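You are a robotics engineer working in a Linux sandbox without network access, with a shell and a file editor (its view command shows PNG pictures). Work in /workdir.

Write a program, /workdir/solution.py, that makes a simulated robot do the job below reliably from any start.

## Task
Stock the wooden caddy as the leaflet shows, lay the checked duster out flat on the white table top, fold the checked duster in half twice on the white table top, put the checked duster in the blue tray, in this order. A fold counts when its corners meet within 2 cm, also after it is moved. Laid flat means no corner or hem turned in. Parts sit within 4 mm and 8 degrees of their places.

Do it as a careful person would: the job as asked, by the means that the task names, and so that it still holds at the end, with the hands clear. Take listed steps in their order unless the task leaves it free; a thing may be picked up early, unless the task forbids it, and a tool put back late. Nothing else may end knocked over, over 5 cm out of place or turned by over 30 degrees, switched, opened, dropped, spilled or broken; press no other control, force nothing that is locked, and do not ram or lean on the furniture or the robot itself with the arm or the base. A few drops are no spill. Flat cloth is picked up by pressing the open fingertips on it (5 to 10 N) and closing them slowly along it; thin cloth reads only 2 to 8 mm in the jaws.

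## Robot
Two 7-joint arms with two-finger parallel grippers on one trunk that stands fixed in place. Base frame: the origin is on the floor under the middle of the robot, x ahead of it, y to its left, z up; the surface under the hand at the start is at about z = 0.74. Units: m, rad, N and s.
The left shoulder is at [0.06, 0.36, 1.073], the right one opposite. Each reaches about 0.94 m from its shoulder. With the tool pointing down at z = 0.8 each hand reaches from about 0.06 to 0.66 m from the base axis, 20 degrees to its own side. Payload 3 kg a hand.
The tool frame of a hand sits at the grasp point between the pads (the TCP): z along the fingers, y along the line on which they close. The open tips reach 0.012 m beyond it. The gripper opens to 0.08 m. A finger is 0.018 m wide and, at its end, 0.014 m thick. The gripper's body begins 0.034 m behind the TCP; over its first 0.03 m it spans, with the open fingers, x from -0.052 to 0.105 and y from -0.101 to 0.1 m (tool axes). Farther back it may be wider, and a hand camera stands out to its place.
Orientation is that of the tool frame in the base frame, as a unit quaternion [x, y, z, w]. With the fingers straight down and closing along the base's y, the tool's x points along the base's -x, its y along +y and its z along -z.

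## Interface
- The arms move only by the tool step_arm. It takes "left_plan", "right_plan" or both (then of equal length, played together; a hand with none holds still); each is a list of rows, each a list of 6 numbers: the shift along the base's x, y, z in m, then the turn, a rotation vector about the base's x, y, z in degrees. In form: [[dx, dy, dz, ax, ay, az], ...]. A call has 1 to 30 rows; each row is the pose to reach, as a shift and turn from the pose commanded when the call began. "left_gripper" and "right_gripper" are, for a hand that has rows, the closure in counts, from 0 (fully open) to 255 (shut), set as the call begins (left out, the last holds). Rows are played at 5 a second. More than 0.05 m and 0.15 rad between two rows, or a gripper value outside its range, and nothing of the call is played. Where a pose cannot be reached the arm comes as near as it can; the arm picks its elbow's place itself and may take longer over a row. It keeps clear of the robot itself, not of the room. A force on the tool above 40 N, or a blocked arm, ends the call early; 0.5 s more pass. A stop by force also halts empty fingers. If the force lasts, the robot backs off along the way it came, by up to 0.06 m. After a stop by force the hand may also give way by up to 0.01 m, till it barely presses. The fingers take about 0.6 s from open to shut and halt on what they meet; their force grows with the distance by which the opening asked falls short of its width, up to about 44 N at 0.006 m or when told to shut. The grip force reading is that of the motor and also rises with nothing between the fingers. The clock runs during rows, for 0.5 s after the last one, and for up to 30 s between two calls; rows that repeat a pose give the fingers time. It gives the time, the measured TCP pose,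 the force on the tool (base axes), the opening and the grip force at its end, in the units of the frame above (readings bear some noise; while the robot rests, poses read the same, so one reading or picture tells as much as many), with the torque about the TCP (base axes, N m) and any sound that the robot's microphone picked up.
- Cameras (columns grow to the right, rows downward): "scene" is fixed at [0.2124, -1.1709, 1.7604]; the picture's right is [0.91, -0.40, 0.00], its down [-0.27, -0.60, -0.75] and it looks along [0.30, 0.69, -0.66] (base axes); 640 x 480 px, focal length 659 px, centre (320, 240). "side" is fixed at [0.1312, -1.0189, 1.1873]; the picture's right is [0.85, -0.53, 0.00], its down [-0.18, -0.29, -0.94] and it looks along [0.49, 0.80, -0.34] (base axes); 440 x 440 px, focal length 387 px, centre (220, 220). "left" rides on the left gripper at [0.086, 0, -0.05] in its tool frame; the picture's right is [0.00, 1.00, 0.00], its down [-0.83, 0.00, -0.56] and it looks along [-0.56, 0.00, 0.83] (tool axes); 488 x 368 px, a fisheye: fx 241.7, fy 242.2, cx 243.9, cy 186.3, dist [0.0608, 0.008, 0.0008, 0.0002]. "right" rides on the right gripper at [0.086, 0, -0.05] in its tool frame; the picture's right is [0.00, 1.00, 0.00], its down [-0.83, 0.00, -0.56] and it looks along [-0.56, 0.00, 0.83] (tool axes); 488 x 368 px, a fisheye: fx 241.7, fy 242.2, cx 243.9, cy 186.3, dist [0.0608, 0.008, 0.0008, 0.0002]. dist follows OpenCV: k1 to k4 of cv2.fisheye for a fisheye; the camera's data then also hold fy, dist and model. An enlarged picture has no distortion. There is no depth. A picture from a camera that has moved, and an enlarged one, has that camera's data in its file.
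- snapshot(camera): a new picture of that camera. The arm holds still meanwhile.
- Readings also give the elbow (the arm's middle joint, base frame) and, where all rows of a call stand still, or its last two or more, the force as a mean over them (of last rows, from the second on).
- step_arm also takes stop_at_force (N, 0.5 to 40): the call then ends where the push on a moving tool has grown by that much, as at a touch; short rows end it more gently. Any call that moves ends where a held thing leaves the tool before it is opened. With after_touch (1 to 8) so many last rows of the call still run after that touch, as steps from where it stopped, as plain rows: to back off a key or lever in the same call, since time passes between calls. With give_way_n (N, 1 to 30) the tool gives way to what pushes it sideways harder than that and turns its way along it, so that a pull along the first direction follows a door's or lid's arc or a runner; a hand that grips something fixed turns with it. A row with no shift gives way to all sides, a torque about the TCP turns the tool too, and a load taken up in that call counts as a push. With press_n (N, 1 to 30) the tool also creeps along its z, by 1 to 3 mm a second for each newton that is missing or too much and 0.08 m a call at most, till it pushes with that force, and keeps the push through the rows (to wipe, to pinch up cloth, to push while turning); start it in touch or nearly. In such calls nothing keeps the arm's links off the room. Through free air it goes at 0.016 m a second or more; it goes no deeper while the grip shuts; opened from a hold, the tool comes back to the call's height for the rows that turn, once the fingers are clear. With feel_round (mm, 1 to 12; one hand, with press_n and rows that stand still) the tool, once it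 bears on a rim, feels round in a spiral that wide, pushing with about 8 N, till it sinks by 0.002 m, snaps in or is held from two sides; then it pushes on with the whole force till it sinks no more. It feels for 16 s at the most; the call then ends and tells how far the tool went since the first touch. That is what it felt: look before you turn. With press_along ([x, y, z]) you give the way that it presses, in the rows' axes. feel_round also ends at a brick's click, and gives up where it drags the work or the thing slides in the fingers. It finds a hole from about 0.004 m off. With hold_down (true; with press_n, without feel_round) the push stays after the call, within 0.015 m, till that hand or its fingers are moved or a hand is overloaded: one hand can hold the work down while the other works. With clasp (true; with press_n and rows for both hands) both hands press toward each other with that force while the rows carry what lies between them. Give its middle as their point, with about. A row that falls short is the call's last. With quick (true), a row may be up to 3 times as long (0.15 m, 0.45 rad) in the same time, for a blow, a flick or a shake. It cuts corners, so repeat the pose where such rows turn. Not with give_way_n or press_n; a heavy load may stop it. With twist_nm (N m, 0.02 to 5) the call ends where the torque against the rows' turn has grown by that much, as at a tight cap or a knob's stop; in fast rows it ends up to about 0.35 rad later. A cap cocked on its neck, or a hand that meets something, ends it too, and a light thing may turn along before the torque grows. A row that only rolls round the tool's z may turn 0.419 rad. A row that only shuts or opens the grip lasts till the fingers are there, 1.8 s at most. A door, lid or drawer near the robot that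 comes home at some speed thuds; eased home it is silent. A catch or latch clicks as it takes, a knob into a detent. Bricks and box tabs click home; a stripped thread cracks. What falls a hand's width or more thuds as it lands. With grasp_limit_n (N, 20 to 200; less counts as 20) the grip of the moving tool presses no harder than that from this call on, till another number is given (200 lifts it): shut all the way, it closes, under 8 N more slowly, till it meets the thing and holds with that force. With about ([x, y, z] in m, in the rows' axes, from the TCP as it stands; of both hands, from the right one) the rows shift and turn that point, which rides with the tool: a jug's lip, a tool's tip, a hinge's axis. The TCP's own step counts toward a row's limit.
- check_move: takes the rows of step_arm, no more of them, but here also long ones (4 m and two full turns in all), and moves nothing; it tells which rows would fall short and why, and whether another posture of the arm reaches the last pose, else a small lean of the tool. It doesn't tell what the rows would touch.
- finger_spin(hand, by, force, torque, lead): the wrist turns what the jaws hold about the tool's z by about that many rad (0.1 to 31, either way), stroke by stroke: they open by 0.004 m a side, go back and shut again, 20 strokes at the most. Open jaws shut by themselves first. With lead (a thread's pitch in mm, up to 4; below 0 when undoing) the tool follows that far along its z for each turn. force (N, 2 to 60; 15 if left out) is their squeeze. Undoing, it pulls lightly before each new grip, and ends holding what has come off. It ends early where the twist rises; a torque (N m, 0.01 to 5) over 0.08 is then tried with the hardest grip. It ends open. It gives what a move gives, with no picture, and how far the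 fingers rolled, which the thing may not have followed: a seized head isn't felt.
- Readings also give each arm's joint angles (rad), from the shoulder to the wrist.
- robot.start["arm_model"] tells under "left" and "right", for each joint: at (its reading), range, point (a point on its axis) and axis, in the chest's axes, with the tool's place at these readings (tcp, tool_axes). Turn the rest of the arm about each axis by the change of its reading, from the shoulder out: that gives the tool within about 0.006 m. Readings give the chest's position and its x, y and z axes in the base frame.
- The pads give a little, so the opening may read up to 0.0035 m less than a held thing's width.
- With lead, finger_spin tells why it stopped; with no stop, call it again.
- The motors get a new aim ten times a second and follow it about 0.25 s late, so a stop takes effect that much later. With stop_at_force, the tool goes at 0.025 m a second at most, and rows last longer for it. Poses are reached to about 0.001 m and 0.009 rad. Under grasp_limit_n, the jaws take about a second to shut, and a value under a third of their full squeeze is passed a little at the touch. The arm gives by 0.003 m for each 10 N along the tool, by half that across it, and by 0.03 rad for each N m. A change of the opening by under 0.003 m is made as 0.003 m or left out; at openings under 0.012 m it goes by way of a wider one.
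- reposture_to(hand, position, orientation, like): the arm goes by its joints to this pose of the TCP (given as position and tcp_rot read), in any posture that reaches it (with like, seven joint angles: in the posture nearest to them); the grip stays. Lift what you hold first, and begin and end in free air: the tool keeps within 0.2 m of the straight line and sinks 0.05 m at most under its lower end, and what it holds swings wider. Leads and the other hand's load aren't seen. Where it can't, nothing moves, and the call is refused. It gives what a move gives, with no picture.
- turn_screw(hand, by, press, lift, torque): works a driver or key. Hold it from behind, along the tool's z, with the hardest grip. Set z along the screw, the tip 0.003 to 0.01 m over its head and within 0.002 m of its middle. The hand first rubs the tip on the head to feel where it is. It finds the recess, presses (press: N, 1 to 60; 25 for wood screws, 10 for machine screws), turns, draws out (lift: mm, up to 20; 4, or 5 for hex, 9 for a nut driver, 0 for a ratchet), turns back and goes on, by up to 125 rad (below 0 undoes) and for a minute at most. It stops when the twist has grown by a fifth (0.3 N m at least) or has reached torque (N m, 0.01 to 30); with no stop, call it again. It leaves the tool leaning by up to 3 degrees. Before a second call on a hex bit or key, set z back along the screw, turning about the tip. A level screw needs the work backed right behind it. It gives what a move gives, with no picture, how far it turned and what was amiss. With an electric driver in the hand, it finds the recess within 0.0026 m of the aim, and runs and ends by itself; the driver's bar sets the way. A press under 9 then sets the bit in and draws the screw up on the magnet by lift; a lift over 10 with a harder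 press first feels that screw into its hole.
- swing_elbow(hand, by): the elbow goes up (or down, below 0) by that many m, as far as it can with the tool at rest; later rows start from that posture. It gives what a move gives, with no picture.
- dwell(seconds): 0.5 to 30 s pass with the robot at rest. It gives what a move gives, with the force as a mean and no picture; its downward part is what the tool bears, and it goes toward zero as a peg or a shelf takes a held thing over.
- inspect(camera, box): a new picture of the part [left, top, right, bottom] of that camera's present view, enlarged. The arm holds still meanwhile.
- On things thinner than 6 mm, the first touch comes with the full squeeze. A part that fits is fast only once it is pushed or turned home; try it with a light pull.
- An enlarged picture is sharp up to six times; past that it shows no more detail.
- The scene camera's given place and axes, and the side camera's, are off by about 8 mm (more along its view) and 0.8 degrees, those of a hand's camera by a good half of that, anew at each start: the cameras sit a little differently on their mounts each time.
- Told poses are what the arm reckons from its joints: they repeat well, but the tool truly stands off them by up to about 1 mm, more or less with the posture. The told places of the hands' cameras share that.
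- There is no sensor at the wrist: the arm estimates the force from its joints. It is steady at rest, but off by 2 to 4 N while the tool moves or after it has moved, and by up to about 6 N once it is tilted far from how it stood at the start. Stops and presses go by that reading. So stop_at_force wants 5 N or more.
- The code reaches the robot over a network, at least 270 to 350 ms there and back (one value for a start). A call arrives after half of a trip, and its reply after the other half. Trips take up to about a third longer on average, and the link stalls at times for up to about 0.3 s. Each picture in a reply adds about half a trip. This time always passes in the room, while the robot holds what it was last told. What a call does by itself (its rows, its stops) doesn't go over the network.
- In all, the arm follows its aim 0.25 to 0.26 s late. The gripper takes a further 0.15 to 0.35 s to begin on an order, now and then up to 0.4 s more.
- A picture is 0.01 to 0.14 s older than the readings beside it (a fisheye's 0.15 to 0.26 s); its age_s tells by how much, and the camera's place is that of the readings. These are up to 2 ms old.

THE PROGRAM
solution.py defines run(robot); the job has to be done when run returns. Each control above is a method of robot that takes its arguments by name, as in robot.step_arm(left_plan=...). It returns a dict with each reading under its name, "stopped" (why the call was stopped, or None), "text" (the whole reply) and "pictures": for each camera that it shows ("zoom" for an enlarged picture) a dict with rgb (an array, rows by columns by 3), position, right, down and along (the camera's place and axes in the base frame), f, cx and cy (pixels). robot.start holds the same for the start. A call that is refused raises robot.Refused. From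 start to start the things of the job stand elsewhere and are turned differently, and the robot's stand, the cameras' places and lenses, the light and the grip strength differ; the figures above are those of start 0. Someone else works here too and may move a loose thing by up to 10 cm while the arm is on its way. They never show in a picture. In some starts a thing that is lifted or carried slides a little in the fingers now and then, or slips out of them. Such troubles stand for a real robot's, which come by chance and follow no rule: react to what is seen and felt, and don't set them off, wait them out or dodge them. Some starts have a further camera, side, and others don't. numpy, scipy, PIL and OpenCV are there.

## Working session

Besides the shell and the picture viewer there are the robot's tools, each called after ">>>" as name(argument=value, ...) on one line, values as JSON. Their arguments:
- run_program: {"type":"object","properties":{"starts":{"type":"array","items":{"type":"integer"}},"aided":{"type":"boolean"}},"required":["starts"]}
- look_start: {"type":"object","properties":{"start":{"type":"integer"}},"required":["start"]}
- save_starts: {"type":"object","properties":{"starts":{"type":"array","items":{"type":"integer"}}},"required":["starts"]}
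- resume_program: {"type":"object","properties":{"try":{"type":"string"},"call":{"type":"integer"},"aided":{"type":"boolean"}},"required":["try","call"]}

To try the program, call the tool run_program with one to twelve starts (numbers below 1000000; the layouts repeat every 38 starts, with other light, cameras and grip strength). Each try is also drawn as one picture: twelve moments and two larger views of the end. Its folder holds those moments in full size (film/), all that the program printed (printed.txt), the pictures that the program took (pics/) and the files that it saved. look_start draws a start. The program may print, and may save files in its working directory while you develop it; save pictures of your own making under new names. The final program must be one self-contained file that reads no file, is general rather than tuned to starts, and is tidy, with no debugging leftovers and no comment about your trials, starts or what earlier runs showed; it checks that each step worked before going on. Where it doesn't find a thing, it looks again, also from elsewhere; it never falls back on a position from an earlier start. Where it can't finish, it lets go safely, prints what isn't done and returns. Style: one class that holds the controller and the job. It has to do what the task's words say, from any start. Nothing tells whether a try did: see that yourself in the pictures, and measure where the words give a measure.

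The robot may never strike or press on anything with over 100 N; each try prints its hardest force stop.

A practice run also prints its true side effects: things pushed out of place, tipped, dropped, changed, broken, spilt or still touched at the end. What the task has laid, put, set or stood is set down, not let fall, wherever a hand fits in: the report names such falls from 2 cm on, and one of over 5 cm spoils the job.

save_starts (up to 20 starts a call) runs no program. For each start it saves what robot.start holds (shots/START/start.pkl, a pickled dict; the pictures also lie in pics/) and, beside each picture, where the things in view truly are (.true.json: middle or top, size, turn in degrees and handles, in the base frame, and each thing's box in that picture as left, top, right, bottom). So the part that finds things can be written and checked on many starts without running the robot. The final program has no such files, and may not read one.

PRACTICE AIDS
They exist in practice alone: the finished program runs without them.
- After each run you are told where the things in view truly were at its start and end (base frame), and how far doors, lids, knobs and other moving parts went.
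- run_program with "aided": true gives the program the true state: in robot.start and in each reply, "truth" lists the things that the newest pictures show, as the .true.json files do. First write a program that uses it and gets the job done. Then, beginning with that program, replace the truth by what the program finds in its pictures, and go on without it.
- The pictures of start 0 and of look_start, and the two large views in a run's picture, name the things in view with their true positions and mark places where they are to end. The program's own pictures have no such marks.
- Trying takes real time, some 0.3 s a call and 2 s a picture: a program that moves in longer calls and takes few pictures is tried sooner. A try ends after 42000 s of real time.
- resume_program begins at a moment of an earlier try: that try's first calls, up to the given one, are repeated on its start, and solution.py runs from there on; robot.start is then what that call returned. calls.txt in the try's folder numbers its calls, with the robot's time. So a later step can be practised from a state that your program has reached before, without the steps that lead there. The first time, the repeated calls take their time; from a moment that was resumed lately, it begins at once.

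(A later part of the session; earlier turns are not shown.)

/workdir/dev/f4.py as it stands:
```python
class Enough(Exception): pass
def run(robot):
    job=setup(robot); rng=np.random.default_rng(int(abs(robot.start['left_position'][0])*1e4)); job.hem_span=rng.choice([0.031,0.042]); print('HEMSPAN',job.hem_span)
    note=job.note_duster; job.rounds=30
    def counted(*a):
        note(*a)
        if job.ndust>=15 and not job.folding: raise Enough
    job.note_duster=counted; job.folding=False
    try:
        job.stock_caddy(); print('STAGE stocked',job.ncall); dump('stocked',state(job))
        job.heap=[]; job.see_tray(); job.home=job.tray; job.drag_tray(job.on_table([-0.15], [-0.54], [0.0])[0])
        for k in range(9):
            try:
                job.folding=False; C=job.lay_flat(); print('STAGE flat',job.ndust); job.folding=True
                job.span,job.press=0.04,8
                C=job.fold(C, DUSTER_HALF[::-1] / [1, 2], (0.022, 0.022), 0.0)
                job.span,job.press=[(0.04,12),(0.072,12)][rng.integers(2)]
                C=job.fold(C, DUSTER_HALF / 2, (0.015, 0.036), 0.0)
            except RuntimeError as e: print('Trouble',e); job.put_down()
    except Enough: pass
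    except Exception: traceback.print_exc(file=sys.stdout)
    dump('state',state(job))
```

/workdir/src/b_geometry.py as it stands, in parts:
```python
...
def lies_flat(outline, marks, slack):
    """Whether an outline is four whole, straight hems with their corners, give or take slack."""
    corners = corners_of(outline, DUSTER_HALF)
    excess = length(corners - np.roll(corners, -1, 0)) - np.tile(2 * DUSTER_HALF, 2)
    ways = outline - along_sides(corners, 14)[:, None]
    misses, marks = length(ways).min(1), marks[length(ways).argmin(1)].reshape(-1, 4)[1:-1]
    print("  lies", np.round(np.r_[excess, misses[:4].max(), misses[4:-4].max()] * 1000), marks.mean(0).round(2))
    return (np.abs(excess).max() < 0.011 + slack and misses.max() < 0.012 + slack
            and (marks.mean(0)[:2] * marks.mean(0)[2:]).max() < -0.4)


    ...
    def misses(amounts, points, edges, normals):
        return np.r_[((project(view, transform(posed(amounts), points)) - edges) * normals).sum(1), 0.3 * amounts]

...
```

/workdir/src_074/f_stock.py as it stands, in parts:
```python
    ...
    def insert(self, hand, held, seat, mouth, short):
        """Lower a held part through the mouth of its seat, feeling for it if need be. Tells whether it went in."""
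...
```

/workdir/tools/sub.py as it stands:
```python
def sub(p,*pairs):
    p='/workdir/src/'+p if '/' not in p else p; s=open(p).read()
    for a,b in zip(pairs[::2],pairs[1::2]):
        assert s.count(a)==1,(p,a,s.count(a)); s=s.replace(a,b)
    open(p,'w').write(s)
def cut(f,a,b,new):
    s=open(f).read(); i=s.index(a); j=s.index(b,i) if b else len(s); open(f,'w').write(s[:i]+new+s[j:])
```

```bash
cd /workdir && cat src/d_see.py src/g_look.py
```

```text
    # ------------------------------------------------------------ seeing

    def view_of(self, picture, camera):
        """A white-balanced picture with its camera's data, the robot's own parts blanked out as NaN."""
        image = picture["rgb"].astype(np.float32)
        if camera not in self.gains:
            pixels = image[::4, ::4].reshape(-1, 3)
            pale = pixels[(pixels.min(1) > 0.72 * pixels.max(1)) & (pixels.max(1) < 250)]
            self.gains[camera] = 170 / np.median(pale[pale[:, 0] >= np.percentile(pale[:, 0], 35)], 0)
        told = rigid(np.transpose([picture[axis] for axis in ("right", "down", "along")]), picture["position"])
        view = {"camera": camera, "told": told, "frame": told, "tool": self.pose(camera) if camera in HANDS else None,
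                "focal": np.array([picture["f"], picture.get("fy", picture["f"])]),
                "centre": np.array([picture["cx"], picture["cy"]]) - 0.5, "dist": picture.get("dist"),
                "image": image * self.gains[camera]}
        view["whole"] = view["image"].copy()
        self.remount(view)
        rows, columns = image.shape[:2]
        lines = sight_lines(view, np.stack(np.meshgrid(np.arange(1.5, columns, 4), np.arange(1.5, rows, 4)), -1))
        hidden = np.zeros(lines.shape[:2], bool)
        for hand in HANDS:
            centres, radii = self.body(hand, self.joints(hand)[None], self.opening(hand))
            offsets, radii = centres[0] - view["frame"][:3, 3], 1.15 * radii + 0.003
            apart = length(offsets) > np.maximum(1.2 * radii, 0.06)
            widths = np.sqrt(1 - (radii[apart] / length(offsets[apart])) ** 2)
            hidden |= (lines @ unit(offsets[apart]).T > widths).any(-1)
        hidden = cv2.resize(hidden.astype(np.uint8), (columns, rows), interpolation=cv2.INTER_NEAREST)
        blank = ndimage.binary_dilation(ndimage.binary_erosion(image.max(-1) == 0, iterations=2), iterations=6)
        view["image"][(hidden > 0) | blank] = np.nan
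        return view

    def remount(self, view):
        """Set a hand camera's view to where that camera is known to sit."""
        if view["tool"] is not None:
            view["frame"] = view["tool"] @ self.mount[view["camera"]] @ np.linalg.inv(view["tool"]) @ view["told"]

    def look(self, camera):
        """A new view from a camera."""
        return self.view_of(self.order("snapshot", camera=camera)["pictures"][camera], camera)

    def enlarge(self, view, point, reach):
        """A new, enlarged view of what lies within reach of a point in a hand camera's last view."""
        half = reach * view["focal"][0] / length(point - view["frame"][:3, 3])
        box = np.clip(project(view, point) + [[-half], [half]], 0, view["image"].shape[1::-1])
        reply = self.order("inspect", camera=view["camera"], box=np.round(box).astype(int).ravel().tolist())
        return self.view_of(reply["pictures"]["zoom"], view["camera"])

    def viewpoints(self, hand, target, height, yaw=None, slant=0.3):
        """Choices of poses whose camera, height above a point, sees it from about slant off the vertical."""
        outward = bearing(target[:2] - self.arms[hand]["points"][0, :2])
        wanted = self.table[2] if yaw is None else yaw
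        choices = []
        for turn, extra, tilt in grid([0, -0.4, 0.4, -0.8, 0.8], [0, 0.15, 0.3, 0.45], [0, 0.25, 0.5]):
            ahead = heading(wanted + turn)
            eye = at_height(target[:2] - height * np.tan(slant + extra) * ahead, TABLE_Z + height)
            pose = camera_pose(eye, wanted + turn, tilt * heading(outward) + (slant + extra - 0.45) * ahead)
            choices.append((abs(turn) + 3 * extra + 3 * tilt + 30 * max(0.25 - pose[0, 3], 0), [pose]))
        return choices

    def look_at(self, target, height, hands=HANDS, margin=0.025, **how):
        """A view of a point of the table from the hand camera that gets there best, or None."""
        plans = [self.plan({hand: self.viewpoints(hand, target, height, **how)}, margin=margin) for hand in hands]
        costs = [plan[hand]["cost"] + length(target[:2] - self.arms[hand]["points"][0, :2]) if plan else np.inf
                 for hand, plan in zip(hands, plans)]
        for k in np.argsort(costs)[:np.isfinite(costs).sum()]:
            with suppress(RuntimeError):
                self.take_up(plans[k])
                return self.look(hands[k])
        return None

    @staticmethod
    def track_features(views, centre):
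        """The pixels (views x features, NaN if lost) of small features of the things about a centre."""
        step, level = 0.001, TABLE_Z + 0.025
        raster = level_grid(centre, 0.26, step, level)
        pictures, valid = [], []
        for view in views:
            grey = np.log(sample(view, raster)[..., 1] + 15)
            seen = np.isfinite(grey)
            grey = np.where(seen, grey, np.nanmean(grey))
            detail = cv2.GaussianBlur(grey, (0, 0), 1.0) - cv2.GaussianBlur(grey, (0, 0), 8.0)
            pictures.append(np.clip(128 + 110 * detail, 0, 255).astype(np.uint8))
            valid.append(ndimage.minimum_filter(seen, 25, mode="constant").astype(np.uint8))
        first = cv2.goodFeaturesToTrack(pictures[0], 250, 0.02, 8, mask=valid[0], blockSize=9)
        if first is None:
            raise RuntimeError("the camera shows nothing to take its bearings by")
        tracks = [first[:, 0]]
        for picture, seen in zip(pictures[1:], valid[1:]):
            there, found, _ = cv2.calcOpticalFlowPyrLK(pictures[0], picture, first, None, winSize=(15, 15), maxLevel=3)
            back, _, _ = cv2.calcOpticalFlowPyrLK(picture, pictures[0], there, None, winSize=(15, 15), maxLevel=3)
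            good = (found[:, 0] > 0) & (length(back - first)[:, 0] < 0.3)
            good &= ndimage.map_coordinates(seen, there[:, 0, ::-1].T, order=0) > 0
            tracks.append(np.where(good[:, None], there[:, 0], np.nan))
        tracks = np.array(tracks)
        tracks = tracks[:, np.isfinite(tracks[..., 0]).sum(0) >= 3]
        return np.array([project(view, at_height(raster[0, 0, :2] + step * track, level))
                         for view, track in zip(views, tracks)])

    def fit_mount(self, hand, views, pixels):
        """Shift and turn a hand's camera till its sight lines to each feature meet. Gives their median miss."""
        seen = np.isfinite(pixels[..., 0])

        def misses(change):
            turn = Rotation.from_rotvec(change[3:]).as_matrix()
            self.mount[hand] = rigid(turn, change[:3] + CAMERA_SEAT - turn @ CAMERA_SEAT)
            for view in views:
                self.remount(view)
            lines = np.array([sight_lines(view, np.nan_to_num(row)) for view, row in zip(views, pixels)])
            eyes = np.array([view["frame"][:3, 3] for view in views])[:, None, :, None]
            across = (np.eye(3) - lines[..., None] * lines[..., None, :]) * seen[..., None, None]
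            points = np.linalg.solve(across.sum(0) + 1e-9 * np.eye(3), (across @ eyes).sum(0))
            return (across @ unit((points - eyes)[..., 0])[..., None])[..., 0][seen]

        best = least_squares(lambda change: np.r_[misses(change).ravel(), 0.2 * change], np.zeros(6),
                             loss="cauchy", f_scale=0.001, x_scale=0.005, diff_step=None, max_nfev=30)
        return np.median(length(misses(best.x)))

    def calibrate(self, hand, centre):
        """Learn how a hand's camera sits on its mount, by turning it over the things about a centre."""
        ahead = unit(centre - self.arms[hand]["points"][0, :2])
        views = []
        for k, (turn, pitch, roll) in enumerate(((0.0, -0.15, 0.0), (0.0, -0.6, 0.0), (-0.6, -0.2, 0.45),
                                                 (-1.5, 0.0, 0.15), (0.0, 0.3, 0.0), (0.6, -0.2, -0.45),
                                                 (1.5, 0.0, -0.15))):
            choices = []
            for share, back in grid([1.0, 0.8, 0.6, 0.4], [0.07, 0.1, 0.14]):
                eye = at_height(centre - back * ahead + 0.03 * min(k, 1) * heading(2.4 * k), TABLE_Z + 0.29)
                choices.append((10 * back - 3 * share, [camera_pose(eye, bearing(ahead) + share * turn,
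                                                                    share * (pitch * ahead + roll * leftward(ahead)))]))
            plan = self.plan({hand: choices}, margin=0.045)
            if plan is not None:
                self.take_up(plan)
                views.append(self.look(hand))
        self.saved[hand] = (views, centre)
        if len(views) < 4 or self.fit_mount(hand, views, self.track_features(views, centre)) > 0.004:
            self.mount[hand] = np.eye(4)
            return False
        return True

    @staticmethod
    def fit_outline(views, feature, corners, places, step, finest=0.005):
        """The place at which a flat shape stands out best from its surroundings in a feature.

        The search begins at places, about step apart. Gives the place and each side's contrast.
        """
        images = [feature(view["image"]) for view in views]
        sides = np.roll(corners, -1, 0) - corners
        edge = corners[:, None] + np.linspace(0.05, 0.95, 12)[:, None] * sides[:, None]
        inward = unit(np.roll(sides, -1, 0))[:, None]

        def contrast(places, blur):
            inner, outer = (to_base(places[:, None, None], edge + way * blur * inward) for way in (1, -1))
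            steps = np.array([sample(view, inner, image) - sample(view, outer, image)
                              for view, image in zip(views, images)])
            return np.nansum(np.clip(steps / 0.4, -1, 1), (0, 3)) / (np.isfinite(steps).sum((0, 3)) + 4)

        return best_place(contrast, places, step, finest, length(corners[:, :2]).max())

    def find_table(self, views, finest):
        """Find the table as the largest light area. Tells whether its edges bear that out."""
        step = 0.01
        raster = level_grid((0.7, 0.0), 1.5, step, TABLE_Z)
        light = [np.clip(4 * (lightness(sample(view, raster)) - 4.4), -2, 1) for view in views]
        votes = np.nan_to_num(np.fmin.reduce(light), nan=0.1).astype(np.float32)
        middle, size = (len(raster) - 1) / 2, tuple(np.round(2 * TABLE_HALF / step).astype(int).tolist())
        guesses = []
        for yaw in np.arange(-0.9, 0.9, 0.03):
            turned = cv2.warpAffine(votes, cv2.getRotationMatrix2D((middle, middle), np.degrees(yaw), 1), votes.shape)
            _, score, _, spot = cv2.minMaxLoc(cv2.blur(turned, size), np.uint8(length(raster - raster.mean((0, 1))) < 0.7))
            guesses.append((score, *to_base((0.7, 0.0, yaw), step * (np.array(spot) - middle)), yaw))
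        places = max(guesses)[1:] + grid(*[np.linspace(-0.06, 0.06, 7)] * 3)
        top = at_height(rectangle(TABLE_HALF), TABLE_Z)
        self.table, contrast = self.fit_outline(views, lightness, top, places, 0.03, finest)
        self.contrast = contrast
        return max(contrast[0], contrast[2]) > 0.15 and contrast[1] + contrast[3] > 0.5

    @staticmethod
    def leaflet_card():
        """The corners of the leaflet's leaning card, in the frame of its foot."""
        return at_height(rectangle((LEAFLET_SETBACK / 2, LEAFLET_HALF_WIDTH)) + [LEAFLET_SETBACK / 2, 0],
                         TABLE_Z + LEAFLET_HEIGHT * np.array([1, 0, 0, 1]))

    def find_leaflet(self, views):
        """Find the leaflet; if it is not made out, all the back of the table is avoided."""
        places = self.on_table(np.arange(0.04, 0.18, 0.015), np.arange(-0.5, 0.5, 0.015), np.arange(-0.3, 0.31, 0.075))
        place, contrast = self.fit_outline(views, lightness, self.leaflet_card(), places, 0.012)
        self.contrast = contrast
        self.leaflet = place if contrast.sum() > 0.5 else None

    def find_tray(self, views):
        """Find the tray by its rim. Tells whether it was seen."""
        rim = at_height(rectangle(TRAY_HALF), TABLE_Z + TRAY_HEIGHT)
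        places = self.on_table(np.arange(-0.27, 0.28, 0.03), np.arange(-0.6, 0.61, 0.03), np.arange(-1.5, 1.6, 0.2))
        place, contrast = self.fit_outline(views, blueness, rim, places, 0.03)
        self.contrast = contrast
        if contrast.sum() > 1:
            self.tray = place
        return contrast.sum() > 1

    def on_table(self, depths, widths, yaws):
        """A raster of places given in the table's frame, in the base frame."""
        return to_base(self.table, grid(depths, widths, yaws)) + [0, 0, self.table[2]]

    def busiest_spot(self, hand, views):
        """The spot in easy reach of a hand about which the views show the most coloured detail."""
        raster = level_grid(self.table, 0.75, 0.005, TABLE_Z + 0.02)
        local = to_local(self.table, raster)
        inside = (np.abs(local) < TABLE_HALF - 0.03).all(-1) & (local[..., 0] < 0.05)
        detail = []
        for view in views:
            picture = sample(view, raster)
            warmth = np.maximum(picture[..., 0] - picture[..., 2], 0)
            detail.append(np.nan_to_num(np.hypot(*np.gradient(warmth)), nan=-1.0))
        busy = ndimage.gaussian_filter(np.clip(np.max(detail, 0), 0, 30) * inside, 14)
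        distance = length(raster[..., :2] - self.arms[hand]["points"][0, :2])
        ease = np.exp(-((distance - 0.52) / 0.2) ** 2) * (local[..., 1] < TABLE_HALF[1] - 0.3) * (local[..., 0] < -0.1)
        return raster[np.unravel_index(np.argmax(busy * ease), busy.shape)][:2]

    def survey(self, offset=0.0):
        """Views from above of the whole front of the table; an offset gives other viewpoints."""
        views = [self.look_at(to_base(self.table, [-0.12 + offset, along - abs(offset)]), 0.36, margin=0.04)
                 for along in (-0.38, -0.05, 0.22, 0.48)]
        return [view for view in views if view is not None]

    def take_stock(self, views):
        """Find the tray, the caddy and the loose parts in views of the whole table."""
        self.find_tray(views)
        self.find_caddy(views, self.on_table(np.arange(-0.28, 0.2, 0.02), np.arange(-0.6, 0.6, 0.02),
                                             np.arange(0, 2 * np.pi, 0.2)))
        if self.tray is None or self.caddy is None:
            raise RuntimeError("the tray or the caddy was not found")
        self.fit_caddy(min(views, key=lambda view: length(view["frame"][:2, 3] - self.caddy[:2])))
        self.find_heap(views)
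        self.find_parts(views)

    def get_bearings(self):
        """Find the furniture, calibrate the hand cameras and find the things of the job."""
        views = [self.view_of(picture, camera) for camera, picture in self.robot.start["pictures"].items()]
        if not self.find_table(views, 0.02):
            raise RuntimeError("the table was not found")
        for hand in HANDS:
            self.park(hand)
        for hand in HANDS:
            self.calibrate(hand, self.busiest_spot(hand, [view for view in views if view["camera"] in HANDS]))
        overview = self.saved["survey"] = self.survey()
        self.find_table(overview, 0.004)
        self.find_leaflet(overview + [self.look("scene")])
        self.take_stock(overview)


    # ------------------------------------------------------------ seeing the duster

    def duster_outline(self, views):
        """The duster's outline (anticlockwise, a point every 2 mm) in views, and whether they show it all round."""
        raster = level_grid(self.table, 0.8, 0.002, TABLE_Z + 0.002)
        layers = []
        for view in views:
            caddy = covered(view, [hull_of_block(block(self.caddy, BOARD_HALF, POST_Z))])
            layer = sample(view, raster, np.where(caddy | self.on_leaflet(view), np.float32("nan"), redness(view["image"])))
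            layer[unit(view["frame"][:3, 3] - raster)[..., 2] < 0.55] = np.nan
            layers.append(layer - np.nanpercentile(layer[within(self.table, TABLE_HALF, raster) & (layer > -0.1)], 35))
        red = np.fmin.reduce(layers)
        checks = cv2.morphologyEx(np.uint8(red > 0.09), cv2.MORPH_OPEN, disc(1))
        border = largest_patch(checks, 12)
        if len(border[0]) < 130:
            return None, False
        return evenly(raster[border][:, :2], 0.002), not ndimage.maximum_filter(np.isnan(red), 9)[border].any()

    @staticmethod
    def sharpen(view, outline):
        """An outline drawn anew from an enlarged view, in which even the cream checks are warmer than the table."""
        raster = level_grid(outline.mean(0), 0.36, 0.0015, TABLE_Z + 0.002)
        red, green, blue = np.moveaxis(np.log(sample(view, raster, cv2.GaussianBlur(view["image"], (0, 0), 1.2)) + 8), -1, 0)
        inside = cv2.fillPoly(np.zeros(red.shape, np.uint8), [np.int32((outline - raster[0, 0, :2]) / 0.0015)], 1)
        near, tones = cv2.dilate(inside, disc(13)) > 0, np.nan_to_num(np.dstack([red - blue, -green]))
        tones -= np.median(tones[~near & (red > 4.4)], 0)
        bare = np.float32(~near & (np.abs(tones) < [0.08, 0.4]).all(-1))[..., None].repeat(2, -1)
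        tones -= cv2.GaussianBlur(tones * bare, (0, 0), 12) / (cv2.GaussianBlur(bare, (0, 0), 12) + 1e-3)
        warmth, shade = np.moveaxis(tones, -1, 0)
        warm = warmth > np.maximum(0.3 * cv2.dilate(warmth, disc(3)), np.maximum(0.35 * shade, 0.035))
        cloth = cv2.morphologyEx(np.uint8(np.where(np.isnan(red), inside, near & warm)), cv2.MORPH_OPEN, disc(1))
        return evenly(raster[largest_patch(cloth, 8)][:, :2], 0.002)

    def see_duster(self):
        """The duster's outline, seen from above where it last lay or, failing that, sought over the whole table."""
        views, outline = [], None
        for turn in (0.0, -0.6, 0.6, -1.2):
            view = self.look_at(self.duster, 0.46, slant=0.15, yaw=self.table[2] + turn)
            views += [] if view is None else [view]
            outline, whole = self.duster_outline(views) if views else (None, False)
            if outline is None:
                outline, whole = self.duster_outline(self.survey(0.05 * turn))[0], False
            if outline is not None:
                self.duster = (outline.min(0) + outline.max(0)) / 2
            if whole:
                views = [self.enlarge(view, at_height(self.duster, TABLE_Z), length(outline - self.duster).max() + 0.02)]
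                outline = self.sharpen(views[0], outline)
                break
        if outline is None:
            raise RuntimeError("the duster was not found")
        self.note_duster(views, outline)
        self.duster_view = views[-1]
        return outline
```

```bash
cd /workdir && python3 - <<'E'
import sys; sys.path.insert(0,'tools')
from sub import *
sub('src/b_geometry.py',"""    return (np.abs(excess).max() < 0.011 + slack and misses.max() < 0.012 + slack""","""    return (np.abs(excess - 0.002).max() < 0.012 + slack and misses.max() < 0.013 + slack""")
E
tools/build.sh dev/hook.py dev/f4.py
```

```text
(no output)
```

>>> run_program(starts=[12,13,14,15,16,17,18,19,20,21,22,23], aided=true)

```text
start 12: the program ran to its end; ended at 1103 s after 455 calls; force stops 1, the hardest at 73 N; side effects: none; picture: runs/078_start12/film.png
truly, at the start (base frame, m): wooden caddy middle [0.767, 0.23, 0.78], turned -104.0 degrees; white sleeving spool middle [0.499, 0.384, 0.762], turned -33.0 degrees; red sleeving spool middle [0.717, 0.442, 0.762], turned 6.0 degrees; yellow sleeving spool middle [0.477, 0.208, 0.762], turned 16.0 degrees; green sleeving spool middle [0.616, 0.497, 0.762], turned -114.0 degrees; blue terminal pot middle [0.562, 0.027, 0.764], turned -33.0 degrees; red terminal pot middle [0.526, 0.455, 0.764], turned 131.0 degrees; yellow terminal pot middle [0.619, 0.402, 0.764], turned 2.0 degrees; amber tape roll middle [0.746, 0.535, 0.749], turned 144.0 degrees; amber tape roll middle [0.574, 0.16, 0.749], turned -85.0 degrees; amber tape roll middle [0.842, 0.466, 0.749], turned -166.0 degrees; checked duster middle [0.664, -0.113, 0.77], its own corners [[0.561, -0.05, 0.755], [0.65, -0.121, 0.741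], [0.772, -0.17, 0.741], [0.61, -0.109, 0.789]], 18% lying open; white table top top [0.724, -0.112, 0.74], turned -98.0 degrees; tray top [0.536, -0.368, 0.744], turned -91.0 degrees; blue tray middle [0.536, -0.368, 0.757], turned -91.0 degrees
truly, at the end (base frame, m): wooden caddy middle [0.767, 0.231, 0.78], turned -104.0 degrees; white sleeving spool middle [0.824, 0.312, 0.78], turned -22.0 degrees; red sleeving spool middle [0.809, 0.252, 0.78], turned -4.0 degrees; yellow sleeving spool middle [0.794, 0.192, 0.78], turned -13.0 degrees; green sleeving spool middle [0.778, 0.133, 0.78], turned -133.0 degrees; blue terminal pot middle [0.763, 0.327, 0.77], turned -63.0 degrees; red terminal pot middle [0.749, 0.274, 0.77], turned 151.0 degrees; yellow terminal pot middle [0.734, 0.219, 0.77], turned -98.0 degrees; amber tape roll middle [0.713, 0.154, 0.786], turned 92.0 degrees; amber tape roll middle [0.715, 0.155, 0.767], turned -85.0 degrees; amber tape roll middle [0.714, 0.155, 0.805], turned 175.0 degrees; checked duster middle [0.614, -0.196, 0.742], its own corners [[0.733, -0.422, 0.741], [0.433, -0.369, 0.752], [0.497, 0.035, 0.742], [0.802, -0.03, 0.741]], 96% lying open; white table top top [0.724, -0.112, 0.74], turned -98.0 degrees; tray top [0.502, -0.624, 0.744], turned -98.0 degrees

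start 13: the program ran to its end; ended at 905 s after 414 calls; force stops 0; side effects: none; picture: runs/078_start13/film.png
truly, at the start (base frame, m): wooden caddy middle [0.644, 0.473, 0.78], turned -74.0 degrees; white sleeving spool middle [0.292, 0.634, 0.762], turned -161.0 degrees; red sleeving spool middle [0.39, 0.636, 0.762], turned 111.0 degrees; yellow sleeving spool middle [0.422, 0.396, 0.762], turned 154.0 degrees; green sleeving spool middle [0.52, 0.305, 0.762], turned 84.0 degrees; blue terminal pot middle [0.595, 0.221, 0.764], turned 136.0 degrees; red terminal pot middle [0.451, 0.275, 0.764], turned -29.0 degrees; yellow terminal pot middle [0.608, 0.688, 0.764], turned -33.0 degrees; amber tape roll middle [0.329, 0.561, 0.749], turned -108.0 degrees; amber tape roll middle [0.473, 0.497, 0.749], turned -100.0 degrees; amber tape roll middle [0.484, 0.652, 0.749], turned -109.0 degrees; checked duster middle [0.613, 0.029, 0.768], its own corners [[0.49, 0.073, 0.747], [0.59, 0.033, 0.741], [0.707, 0.033, 0.741], [0.603, 0.005, 0.802]], 15% lying open; white table top top [0.726, 0.092, 0.74], turned -77.0 degrees; tray top [0.788, -0.288, 0.744], turned -76.0 degrees
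truly, at the end (base frame, m): wooden caddy middle [0.646, 0.473, 0.78], turned -74.0 degrees; white sleeving spool middle [0.655, 0.573, 0.78], turned 170.0 degrees; red sleeving spool middle [0.671, 0.513, 0.78], turned 2.0 degrees; yellow sleeving spool middle [0.689, 0.453, 0.78], turned -136.0 degrees; green sleeving spool middle [0.706, 0.393, 0.78], turned 94.0 degrees; blue terminal pot middle [0.593, 0.554, 0.77], turned 175.0 degrees; red terminal pot middle [0.609, 0.5, 0.77], turned -19.0 degrees; yellow terminal pot middle [0.625, 0.446, 0.77], turned -132.0 degrees; amber tape roll middle [0.641, 0.379, 0.786], turned -128.0 degrees; amber tape roll middle [0.64, 0.38, 0.767], turned -121.0 degrees; amber tape roll middle [0.64, 0.379, 0.805], turned -138.0 degrees; checked duster middle [0.606, -0.005, 0.744], its own corners [[0.669, 0.239, 0.742], [0.383, 0.104, 0.742], [0.633, -0.224, 0.741], [0.8, -0.148, 0.741]], 82% lying open; white table top top [0.726, 0.092, 0.74], turned -77.0 degrees; tray top [0.705, -0.467, 0.744], turned -77.0 degrees

start 14: the program ran to its end; ended at 1045 s after 447 calls; force stops 0; side effects: none; picture: runs/078_start14/film.png
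truly, at the start (base frame, m): wooden caddy middle [0.781, 0.224, 0.78], turned -101.0 degrees; white sleeving spool middle [0.574, 0.294, 0.762], turned -117.0 degrees; red sleeving spool middle [0.468, 0.152, 0.762], turned 75.0 degrees; yellow sleeving spool middle [0.578, 0.055, 0.762], turned 77.0 degrees; green sleeving spool middle [0.53, 0.412, 0.762], turned -64.0 degrees; blue terminal pot middle [0.558, 0.143, 0.764], turned -159.0 degrees; red terminal pot middle [0.531, -0.019, 0.764], turned -60.0 degrees; yellow terminal pot middle [0.878, 0.414, 0.764], turned -123.0 degrees; amber tape roll middle [0.605, 0.484, 0.749], turned 124.0 degrees; amber tape roll middle [0.661, 0.338, 0.749], turned -13.0 degrees; amber tape roll middle [0.769, 0.417, 0.749], turned 35.0 degrees; checked duster middle [0.631, -0.223, 0.764], its own corners [[0.521, -0.155, 0.747], [0.616, -0.206, 0.741], [0.76, -0.275, 0.744], [0.588, -0.316, 0.741]], 20% lying open; white table top top [0.693, -0.188, 0.74], turned -103.0 degrees; tray top [0.563, -0.63, 0.744], turned -94.0 degrees
truly, at the end (base frame, m): wooden caddy middle [0.782, 0.223, 0.78], turned -101.0 degrees; white sleeving spool middle [0.835, 0.307, 0.78], turned -118.0 degrees; red sleeving spool middle [0.823, 0.246, 0.78], turned 95.0 degrees; yellow sleeving spool middle [0.811, 0.186, 0.78], turned 167.0 degrees; green sleeving spool middle [0.799, 0.126, 0.78], turned -105.0 degrees; blue terminal pot middle [0.773, 0.319, 0.77], turned 121.0 degrees; red terminal pot middle [0.761, 0.265, 0.77], turned -131.0 degrees; yellow terminal pot middle [0.752, 0.21, 0.77], turned 157.0 degrees; amber tape roll middle [0.734, 0.143, 0.805], turned 84.0 degrees; amber tape roll middle [0.735, 0.144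, 0.767], turned -23.0 degrees; amber tape roll middle [0.735, 0.141, 0.786], turned -15.0 degrees; checked duster middle [0.677, -0.091, 0.746], its own corners [[0.557, 0.025, 0.745], [0.637, 0.082, 0.741], [0.614, -0.234, 0.741], [0.545, -0.22, 0.741]], 45% lying open; white table top top [0.693, -0.188, 0.74], turned -103.0 degrees; tray top [0.422, -0.678, 0.744], turned -103.0 degrees

start 15: the program ran to its end; ended at 318 s after 168 calls; force stops 0; side effects: none; picture: runs/078_start15/film.png
truly, at the start (base frame, m): wooden caddy middle [0.777, 0.278, 0.78], turned -88.0 degrees; white sleeving spool middle [0.548, 0.418, 0.762], turned -81.0 degrees; red sleeving spool middle [0.787, 0.451, 0.762], turned 175.0 degrees; yellow sleeving spool middle [0.55, 0.18, 0.762], turned -99.0 degrees; green sleeving spool middle [0.62, 0.136, 0.762], turned 66.0 degrees; blue terminal pot middle [0.607, 0.061, 0.764], turned -100.0 degrees; red terminal pot middle [0.65, 0.507, 0.764], turned 156.0 degrees; yellow terminal pot middle [0.855, 0.548, 0.764], turned 161.0 degrees; amber tape roll middle [0.544, 0.496, 0.749], turned -112.0 degrees; amber tape roll middle [0.55, 0.593, 0.749], turned 39.0 degrees; amber tape roll middle [0.662, 0.588, 0.749], turned -119.0 degrees; checked duster middle [0.746, -0.091, 0.768], its own corners [[0.636, -0.023, 0.744], [0.735, -0.093, 0.741], [0.855, -0.147, 0.741], [0.706, -0.149, 0.741]], 16% lying open; white table top top [0.798, -0.04, 0.74], turned -93.0 degrees; tray top [0.672, -0.352, 0.744], turned -92.0 degrees
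truly, at the end (base frame, m): wooden caddy middle [0.777, 0.278, 0.78], turned -88.0 degrees; white sleeving spool middle [0.495, 0.466, 0.761], turned -55.0 degrees; red sleeving spool middle [0.811, 0.312, 0.78], turned 165.0 degrees; yellow sleeving spool middle [0.815, 0.249, 0.78], turned -139.0 degrees; green sleeving spool middle [0.818, 0.187, 0.78], turned 78.0 degrees; blue terminal pot middle [0.607, 0.061, 0.764], turned -100.0 degrees; red terminal pot middle [0.65, 0.507, 0.764], turned 156.0 degrees; yellow terminal pot middle [0.855, 0.548, 0.764], turned 161.0 degrees; amber tape roll middle [0.545, 0.502, 0.749], turned -110.0 degrees; amber tape roll middle [0.55, 0.593, 0.749], turned 39.0 degrees; amber tape roll middle [0.662, 0.588, 0.749], turned -119.0 degrees; checked duster middle [0.746, -0.091, 0.768], its own corners [[0.636, -0.023, 0.744], [0.735, -0.093, 0.741], [0.855, -0.147, 0.741], [0.706, -0.149, 0.741]], 16% lying open; white table top top [0.798, -0.04, 0.74], turned -93.0 degrees; tray top [0.672, -0.352, 0.744], turned -92.0 degrees

start 16: the program ran to its end; ended at 952 s after 420 calls; force stops 0; side effects: none; picture: runs/078_start16/film.png
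truly, at the start (base frame, m): wooden caddy middle [0.713, 0.239, 0.78], turned 77.0 degrees; white sleeving spool middle [0.611, 0.403, 0.762], turned -20.0 degrees; red sleeving spool middle [0.843, 0.4, 0.762], turned -123.0 degrees; yellow sleeving spool middle [0.432, 0.109, 0.762], turned 113.0 degrees; green sleeving spool middle [0.558, 0.105, 0.762], turned 83.0 degrees; blue terminal pot middle [0.499, 0.164, 0.764], turned 135.0 degrees; red terminal pot middle [0.534, 0.441, 0.764], turned -155.0 degrees; yellow terminal pot middle [0.759, 0.426, 0.764], turned 148.0 degrees; amber tape roll middle [0.529, 0.253, 0.749], turned -143.0 degrees; amber tape roll middle [0.591, 0.508, 0.749], turned 160.0 degrees; amber tape roll middle [0.665, 0.467, 0.749], turned 57.0 degrees; checked duster middle [0.519, -0.216, 0.765], its own corners [[0.47, -0.096, 0.747], [0.518, -0.191, 0.741], [0.597, -0.27, 0.744], [0.429, -0.238, 0.744]], 20% lying open; white table top top [0.661, -0.183, 0.74], turned -104.0 degrees; tray top [0.477, -0.5, 0.744], turned -106.0 degrees; blue tray middle [0.477, -0.5, 0.757], turned -106.0 degrees
truly, at the end (base frame, m): wooden caddy middle [0.717, 0.238, 0.78], turned 80.0 degrees; white sleeving spool middle [0.666, 0.153, 0.78], turned -42.0 degrees; red sleeving spool middle [0.676, 0.214, 0.78], turned -120.0 degrees; yellow sleeving spool middle [0.688, 0.276, 0.78], turned 176.0 degrees; green sleeving spool middle [0.698, 0.335, 0.78], turned 135.0 degrees; blue terminal pot middle [0.728, 0.141, 0.77], turned 57.0 degrees; red terminal pot middle [0.738, 0.197, 0.77], turned -83.0 degrees; yellow terminal pot middle [0.749, 0.252, 0.77], turned 160.0 degrees; amber tape roll middle [0.764, 0.319, 0.767], turned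 -131.0 degrees; amber tape roll middle [0.763, 0.32, 0.805], turned 112.0 degrees; amber tape roll middle [0.764, 0.319, 0.786], turned 19.0 degrees; checked duster middle [0.487, -0.017, 0.744], its own corners [[0.444, 0.094, 0.741], [0.451, 0.076, 0.759], [0.424, 0.095, 0.746], [0.442, 0.094, 0.743]], 26% lying open; white table top top [0.661, -0.183, 0.74], turned -104.0 degrees; tray top [0.38, -0.665, 0.744], turned -104.0 degrees

start 17: the program ran to its end; ended at 1007 s after 435 calls; force stops 0; side effects: none; picture: runs/078_start17/film.png
truly, at the start (base frame, m): wooden caddy middle [0.697, 0.322, 0.78], turned -75.0 degrees; white sleeving spool middle [0.536, 0.16, 0.762], turned -108.0 degrees; red sleeving spool middle [0.419, 0.481, 0.762], turned -75.0 degrees; yellow sleeving spool middle [0.538, 0.422, 0.762], turned 108.0 degrees; green sleeving spool middle [0.484, 0.279, 0.762], turned 148.0 degrees; blue terminal pot middle [0.582, 0.065, 0.764], turned -82.0 degrees; red terminal pot middle [0.54, 0.518, 0.764], turned 95.0 degrees; yellow terminal pot middle [0.738, 0.512, 0.764], turned 54.0 degrees; amber tape roll middle [0.446, 0.154, 0.749], turned 91.0 degrees; amber tape roll middle [0.378, 0.239, 0.749], turned -118.0 degrees; amber tape roll middle [0.634, 0.514, 0.749], turned -126.0 degrees; checked duster middle [0.59, -0.042, 0.768], its own corners [[0.465, -0.027, 0.741], [0.558, -0.049, 0.741], [0.713, -0.076, 0.742], [0.533, -0.078, 0.761]], 16% lying open; white table top top [0.746, -0.029, 0.74], turned -85.0 degrees; tray top [0.727, -0.382, 0.744], turned -104.0 degrees; blue tray middle [0.727, -0.382, 0.757], turned -104.0 degrees
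truly, at the end (base frame, m): wooden caddy middle [0.699, 0.321, 0.78], turned -77.0 degrees; white sleeving spool middle [0.714, 0.42, 0.78], turned -79.0 degrees; red sleeving spool middle [0.726, 0.359, 0.78], turned -97.0 degrees; yellow sleeving spool middle [0.741, 0.299, 0.78], turned 156.0 degrees; green sleeving spool middle [0.754, 0.239, 0.78], turned 146.0 degrees; blue terminal pot middle [0.65, 0.405, 0.77], turned 177.0 degrees; red terminal pot middle [0.664, 0.351, 0.77], turned -17.0 degrees; yellow terminal pot middle [0.677, 0.297, 0.77], turned 32.0 degrees; amber tape roll middle [0.687, 0.229, 0.767], turned 111.0 degrees; amber tape roll middle [0.687, 0.227, 0.786], turned -108.0 degrees; amber tape roll middle [0.687, 0.228, 0.805], turned -156.0 degrees; checked duster middle [0.707, -0.125, 0.747], its own corners [[0.64, 0.035, 0.741], [0.693, 0.03, 0.744], [0.582, -0.229, 0.75], [0.557, -0.233, 0.742]], 40% lying open; white table top top [0.746, -0.029, 0.74], turned -85.0 degrees; tray top [0.647, -0.582, 0.744], turned -85.0 degrees

start 18: the program ran to its end; ended at 302 s after 173 calls; force stops 0; side effects: none; picture: runs/078_start18/film.png
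truly, at the start (base frame, m): wooden caddy middle [0.582, 0.304, 0.78], turned 89.0 degrees; white sleeving spool middle [0.368, 0.628, 0.762], turned -47.0 degrees; red sleeving spool middle [0.334, 0.444, 0.762], turned -61.0 degrees; yellow sleeving spool middle [0.372, 0.305, 0.762], turned -100.0 degrees; green sleeving spool middle [0.465, 0.138, 0.762], turned -118.0 degrees; blue terminal pot middle [0.375, 0.108, 0.764], turned 85.0 degrees; red terminal pot middle [0.437, 0.559, 0.764], turned 45.0 degrees; yellow terminal pot middle [0.535, 0.51, 0.764], turned -145.0 degrees; amber tape roll middle [0.338, 0.54, 0.749], turned -116.0 degrees; amber tape roll middle [0.446, 0.431, 0.749], turned 103.0 degrees; amber tape roll middle [0.562, 0.613, 0.749], turned -94.0 degrees; checked duster middle [0.598, 0.062, 0.766], its own corners [[0.503, 0.1, 0.747], [0.591, 0.065, 0.741], [0.72, 0.07, 0.741], [0.574, -0.033, 0.742]], 19% lying open; white table top top [0.669, 0.032, 0.74], turned -86.0 degrees; tray top [0.629, -0.36, 0.744], turned -100.0 degrees; caddy leaflet middle [0.829, 0.429, 0.873], turned -92.0 degrees
truly, at the end (base frame, m): wooden caddy middle [0.581, 0.301, 0.78], turned 90.0 degrees; white sleeving spool middle [0.365, 0.629, 0.762], turned -49.0 degrees; red sleeving spool middle [0.544, 0.269, 0.78], turned -22.0 degrees; yellow sleeving spool middle [0.545, 0.333, 0.78], turned -69.0 degrees; green sleeving spool middle [0.546, 0.395, 0.78], turned -67.0 degrees; blue terminal pot middle [0.375, 0.108, 0.764], turned 85.0 degrees; red terminal pot middle [0.437, 0.559, 0.764], turned 45.0 degrees; yellow terminal pot middle [0.535, 0.51, 0.764], turned -145.0 degrees; amber tape roll middle [0.338, 0.54, 0.749], turned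 -116.0 degrees; amber tape roll middle [0.446, 0.431, 0.749], turned 103.0 degrees; amber tape roll middle [0.562, 0.613, 0.749], turned -94.0 degrees; checked duster middle [0.598, 0.062, 0.766], its own corners [[0.503, 0.1, 0.747], [0.591, 0.065, 0.741], [0.72, 0.07, 0.741], [0.574, -0.033, 0.742]], 19% lying open; white table top top [0.669, 0.032, 0.74], turned -86.0 degrees; tray top [0.629, -0.36, 0.744], turned -100.0 degrees; caddy leaflet middle [0.829, 0.429, 0.873], turned -92.0 degrees

start 19: the program ran to its end; ended at 1106 s after 507 calls; force stops 0; side effects: none; picture: runs/078_start19/film.png
truly, at the start (base frame, m): wooden caddy middle [0.649, 0.294, 0.78], turned -70.0 degrees; white sleeving spool middle [0.325, 0.57, 0.762], turned -113.0 degrees; red sleeving spool middle [0.481, 0.516, 0.762], turned -131.0 degrees; yellow sleeving spool middle [0.523, 0.145, 0.762], turned 12.0 degrees; green sleeving spool middle [0.37, 0.363, 0.762], turned -136.0 degrees; blue terminal pot middle [0.622, 0.49, 0.764], turned -106.0 degrees; red terminal pot middle [0.503, 0.038, 0.764], turned 35.0 degrees; yellow terminal pot middle [0.709, 0.566, 0.764], turned -168.0 degrees; amber tape roll middle [0.399, 0.476, 0.749], turned -63.0 degrees; amber tape roll middle [0.483, 0.401, 0.749], turned 34.0 degrees; amber tape roll middle [0.58, 0.612, 0.749], turned 24.0 degrees; checked duster middle [0.697, 0.031, 0.766], its own corners [[0.566, 0.029, 0.752], [0.695, 0.033, 0.741], [0.796, 0.018, 0.741], [0.636, -0.039, 0.746]], 17% lying open; white table top top [0.752, 0.035, 0.74], turned -78.0 degrees; tray top [0.757, -0.388, 0.744], turned -60.0 degrees
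truly, at the end (base frame, m): wooden caddy middle [0.648, 0.292, 0.78], turned -72.0 degrees; white sleeving spool middle [0.653, 0.391, 0.78], turned -4.0 degrees; red sleeving spool middle [0.673, 0.332, 0.78], turned -108.0 degrees; yellow sleeving spool middle [0.692, 0.274, 0.78], turned 91.0 degrees; green sleeving spool middle [0.711, 0.216, 0.78], turned -141.0 degrees; blue terminal pot middle [0.592, 0.371, 0.77], turned -128.0 degrees; red terminal pot middle [0.611, 0.318, 0.77], turned 54.0 degrees; yellow terminal pot middle [0.628, 0.265, 0.77], turned 112.0 degrees; amber tape roll middle [0.646, 0.197, 0.786], turned -96.0 degrees; amber tape roll middle [0.646, 0.198, 0.767], turned 14.0 degrees; amber tape roll middle [0.647, 0.198, 0.805], turned 1.0 degrees; checked duster middle [0.576, -0.154, 0.744], its own corners [[0.493, -0.065, 0.741], [0.487, -0.072, 0.745], [0.459, -0.094, 0.742], [0.491, -0.069, 0.743]], 28% lying open; white table top top [0.752, 0.035, 0.74], turned -78.0 degrees; tray top [0.718, -0.525, 0.744], turned -78.0 degrees

start 20: the program ran to its end; ended at 1121 s after 507 calls; force stops 0; side effects: none; picture: runs/078_start20/film.png
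truly, at the start (base frame, m): wooden caddy middle [0.609, 0.328, 0.78], turned -82.0 degrees; white sleeving spool middle [0.353, 0.588, 0.762], turned -102.0 degrees; red sleeving spool middle [0.316, 0.334, 0.762], turned -40.0 degrees; yellow sleeving spool middle [0.381, 0.405, 0.762], turned -83.0 degrees; green sleeving spool middle [0.478, 0.266, 0.762], turned -59.0 degrees; blue terminal pot middle [0.569, 0.145, 0.764], turned -135.0 degrees; red terminal pot middle [0.498, 0.508, 0.764], turned 35.0 degrees; yellow terminal pot middle [0.647, 0.573, 0.764], turned 140.0 degrees; amber tape roll middle [0.466, 0.42, 0.749], turned -86.0 degrees; amber tape roll middle [0.396, 0.147, 0.749], turned 26.0 degrees; amber tape roll middle [0.486, 0.582, 0.749], turned 87.0 degrees; checked duster middle [0.544, -0.079, 0.766], its own corners [[0.456, -0.014, 0.741], [0.537, -0.074, 0.741], [0.644, -0.141, 0.743], [0.486, -0.14, 0.745]], 19% lying open; white table top top [0.669, -0.027, 0.74], turned -87.0 degrees; tray top [0.543, -0.353, 0.744], turned -76.0 degrees
truly, at the end (base frame, m): wooden caddy middle [0.61, 0.328, 0.78], turned -83.0 degrees; white sleeving spool middle [0.634, 0.423, 0.78], turned -123.0 degrees; red sleeving spool middle [0.641, 0.362, 0.78], turned 19.0 degrees; yellow sleeving spool middle [0.649, 0.301, 0.78], turned -95.0 degrees; green sleeving spool middle [0.656, 0.241, 0.78], turned -58.0 degrees; blue terminal pot middle [0.571, 0.416, 0.77], turned 175.0 degrees; red terminal pot middle [0.577, 0.361, 0.77], turned 95.0 degrees; yellow terminal pot middle [0.585, 0.305, 0.77], turned 18.0 degrees; amber tape roll middle [0.589, 0.236, 0.786], turned -106.0 degrees; amber tape roll middle [0.589, 0.235, 0.767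], turned 43.0 degrees; amber tape roll middle [0.588, 0.235, 0.805], turned 47.0 degrees; checked duster middle [0.666, -0.078, 0.745], its own corners [[0.76, 0.086, 0.741], [0.788, -0.202, 0.753], [0.503, -0.147, 0.741], [0.445, 0.019, 0.741]], 64% lying open; white table top top [0.669, -0.027, 0.74], turned -87.0 degrees; tray top [0.548, -0.576, 0.744], turned -86.0 degrees

start 21: the program ran to its end; ended at 627 s after 375 calls; force stops 0; side effects: none; picture: runs/078_start21/film.png
truly, at the start (base frame, m): wooden caddy middle [0.695, 0.33, 0.78], turned 84.0 degrees; white sleeving spool middle [0.477, 0.39, 0.762], turned -118.0 degrees; red sleeving spool middle [0.714, 0.501, 0.762], turned -87.0 degrees; yellow sleeving spool middle [0.486, 0.148, 0.762], turned 51.0 degrees; green sleeving spool middle [0.605, 0.6, 0.762], turned -114.0 degrees; blue terminal pot middle [0.511, 0.268, 0.764], turned -28.0 degrees; red terminal pot middle [0.576, 0.328, 0.764], turned -178.0 degrees; yellow terminal pot middle [0.684, 0.598, 0.764], turned 148.0 degrees; amber tape roll middle [0.505, 0.606, 0.749], turned 68.0 degrees; amber tape roll middle [0.576, 0.474, 0.749], turned -96.0 degrees; amber tape roll middle [0.489, 0.483, 0.749], turned -113.0 degrees; checked duster middle [0.625, -0.117, 0.766], its own corners [[0.573, -0.009, 0.746], [0.63, -0.099, 0.741], [0.699, -0.173, 0.741], [0.544, -0.129, 0.741]], 18% lying open; white table top top [0.744, -0.028, 0.74], turned -93.0 degrees; tray top [0.694, -0.379, 0.744], turned -115.0 degrees
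truly, at the end (base frame, m): wooden caddy middle [0.696, 0.331, 0.78], turned 84.0 degrees; white sleeving spool middle [0.651, 0.243, 0.78], turned -136.0 degrees; red sleeving spool middle [0.656, 0.305, 0.78], turned -107.0 degrees; yellow sleeving spool middle [0.663, 0.366, 0.78], turned 81.0 degrees; green sleeving spool middle [0.669, 0.428, 0.78], turned -143.0 degrees; blue terminal pot middle [0.549, 0.102, 0.764], turned -125.0 degrees; red terminal pot middle [0.72, 0.292, 0.77], turned 173.0 degrees; yellow terminal pot middle [0.725, 0.348, 0.77], turned 148.0 degrees; amber tape roll middle [0.505, 0.606, 0.749], turned 68.0 degrees; amber tape roll middle [0.576, 0.474, 0.749], turned -96.0 degrees; amber tape roll middle [0.489, 0.483, 0.749], turned -113.0 degrees; checked duster middle [0.625, -0.117, 0.766], its own corners [[0.573, -0.009, 0.746], [0.63, -0.099, 0.741], [0.699, -0.173, 0.741], [0.544, -0.129, 0.741]], 18% lying open; white table top top [0.744, -0.028, 0.74], turned -93.0 degrees; tray top [0.694, -0.379, 0.744], turned -115.0 degrees

start 22: the program ran to its end; ended at 1019 s after 446 calls; force stops 0; side effects: none; picture: runs/078_start22/film.png
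truly, at the start (base frame, m): wooden caddy middle [0.819, 0.299, 0.78], turned -91.0 degrees; white sleeving spool middle [0.533, 0.357, 0.762], turned 161.0 degrees; red sleeving spool middle [0.636, 0.471, 0.762], turned -45.0 degrees; yellow sleeving spool middle [0.513, 0.031, 0.762], turned -21.0 degrees; green sleeving spool middle [0.647, 0.308, 0.762], turned 133.0 degrees; blue terminal pot middle [0.626, 0.239, 0.764], turned -56.0 degrees; red terminal pot middle [0.558, 0.283, 0.764], turned -86.0 degrees; yellow terminal pot middle [0.549, 0.558, 0.764], turned -88.0 degrees; amber tape roll middle [0.534, 0.458, 0.749], turned -122.0 degrees; amber tape roll middle [0.716, 0.55, 0.749], turned -1.0 degrees; amber tape roll middle [0.843, 0.496, 0.749], turned -134.0 degrees; checked duster middle [0.755, -0.139, 0.759], its own corners [[0.58, -0.146, 0.741], [0.741, -0.104, 0.741], [0.847, -0.116, 0.741], [0.726, -0.223, 0.749]], 27% lying open; white table top top [0.768, -0.101, 0.74], turned -96.0 degrees; tray top [0.613, -0.493, 0.744], turned -78.0 degrees
truly, at the end (base frame, m): wooden caddy middle [0.82, 0.299, 0.78], turned -91.0 degrees; white sleeving spool middle [0.856, 0.392, 0.78], turned -178.0 degrees; red sleeving spool middle [0.856, 0.329, 0.78], turned -34.0 degrees; yellow sleeving spool middle [0.855, 0.269, 0.78], turned -21.0 degrees; green sleeving spool middle [0.854, 0.205, 0.78], turned 133.0 degrees; blue terminal pot middle [0.793, 0.392, 0.77], turned -135.0 degrees; red terminal pot middle [0.792, 0.337, 0.77], turned -5.0 degrees; yellow terminal pot middle [0.792, 0.28, 0.77], turned 136.0 degrees; amber tape roll middle [0.786, 0.211, 0.767], turned -142.0 degrees; amber tape roll middle [0.788, 0.212,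 0.805], turned -30.0 degrees; amber tape roll middle [0.788, 0.211, 0.786], turned -154.0 degrees; checked duster middle [0.585, -0.123, 0.741], its own corners [[0.771, 0.061, 0.744], [0.459, 0.101, 0.741], [0.397, -0.301, 0.741], [0.706, -0.348, 0.741]], 100% lying open; white table top top [0.768, -0.101, 0.74], turned -96.0 degrees; tray top [0.563, -0.62, 0.744], turned -96.0 degrees

start 23: the program ran to its end; ended at 1110 s after 496 calls; force stops 0; side effects: none; picture: runs/078_start23/film.png
truly, at the start (base frame, m): wooden caddy middle [0.681, 0.187, 0.78], turned 78.0 degrees; white sleeving spool middle [0.525, -0.052, 0.762], turned 163.0 degrees; red sleeving spool middle [0.483, 0.314, 0.762], turned 28.0 degrees; yellow sleeving spool middle [0.409, 0.045, 0.762], turned 73.0 degrees; green sleeving spool middle [0.527, 0.501, 0.762], turned 160.0 degrees; blue terminal pot middle [0.427, 0.181, 0.764], turned -21.0 degrees; red terminal pot middle [0.532, 0.025, 0.764], turned 123.0 degrees; yellow terminal pot middle [0.603, 0.436, 0.764], turned 53.0 degrees; amber tape roll middle [0.436, 0.447, 0.749], turned -86.0 degrees; amber tape roll middle [0.729, 0.46, 0.749], turned 176.0 degrees; amber tape roll middle [0.404, 0.358, 0.749], turned 58.0 degrees; checked duster middle [0.612, -0.214, 0.765], its own corners [[0.499, -0.144, 0.745], [0.589, -0.208, 0.741], [0.748, -0.229, 0.742], [0.554, -0.255, 0.747]], 17% lying open; white table top top [0.641, -0.15, 0.74], turned -97.0 degrees; tray top [0.452, -0.569, 0.744], turned -72.0 degrees; caddy leaflet middle [0.885, 0.146, 0.873], turned -94.0 degrees
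truly, at the end (base frame, m): wooden caddy middle [0.711, 0.189, 0.78], turned 86.0 degrees; white sleeving spool middle [0.669, 0.101, 0.78], turned -169.0 degrees; red sleeving spool middle [0.673, 0.161, 0.78], turned 25.0 degrees; yellow sleeving spool middle [0.678, 0.223, 0.78], turned 100.0 degrees; green sleeving spool middle [0.681, 0.286, 0.78], turned 166.0 degrees; blue terminal pot middle [0.733, 0.094, 0.77], turned -4.0 degrees; red terminal pot middle [0.737, 0.15, 0.77], turned 141.0 degrees; yellow terminal pot middle [0.74, 0.206, 0.77], turned -99.0 degrees; amber tape roll middle [0.748, 0.275, 0.786], turned -168.0 degrees; amber tape roll middle [0.749, 0.275, 0.805], turned 106.0 degrees; amber tape roll middle [0.748, 0.274, 0.767], turned 73.0 degrees; checked duster middle [0.422, -0.153, 0.733], its own corners [[0.584, -0.343, 0.741], [0.638, -0.05, 0.756], [0.293, 0.034, 0.676], [0.271, -0.271, 0.652]], 81% lying open; white table top top [0.641, -0.15, 0.74], turned -97.0 degrees; tray top [0.43, -0.668, 0.744], turned -97.0 degrees
```

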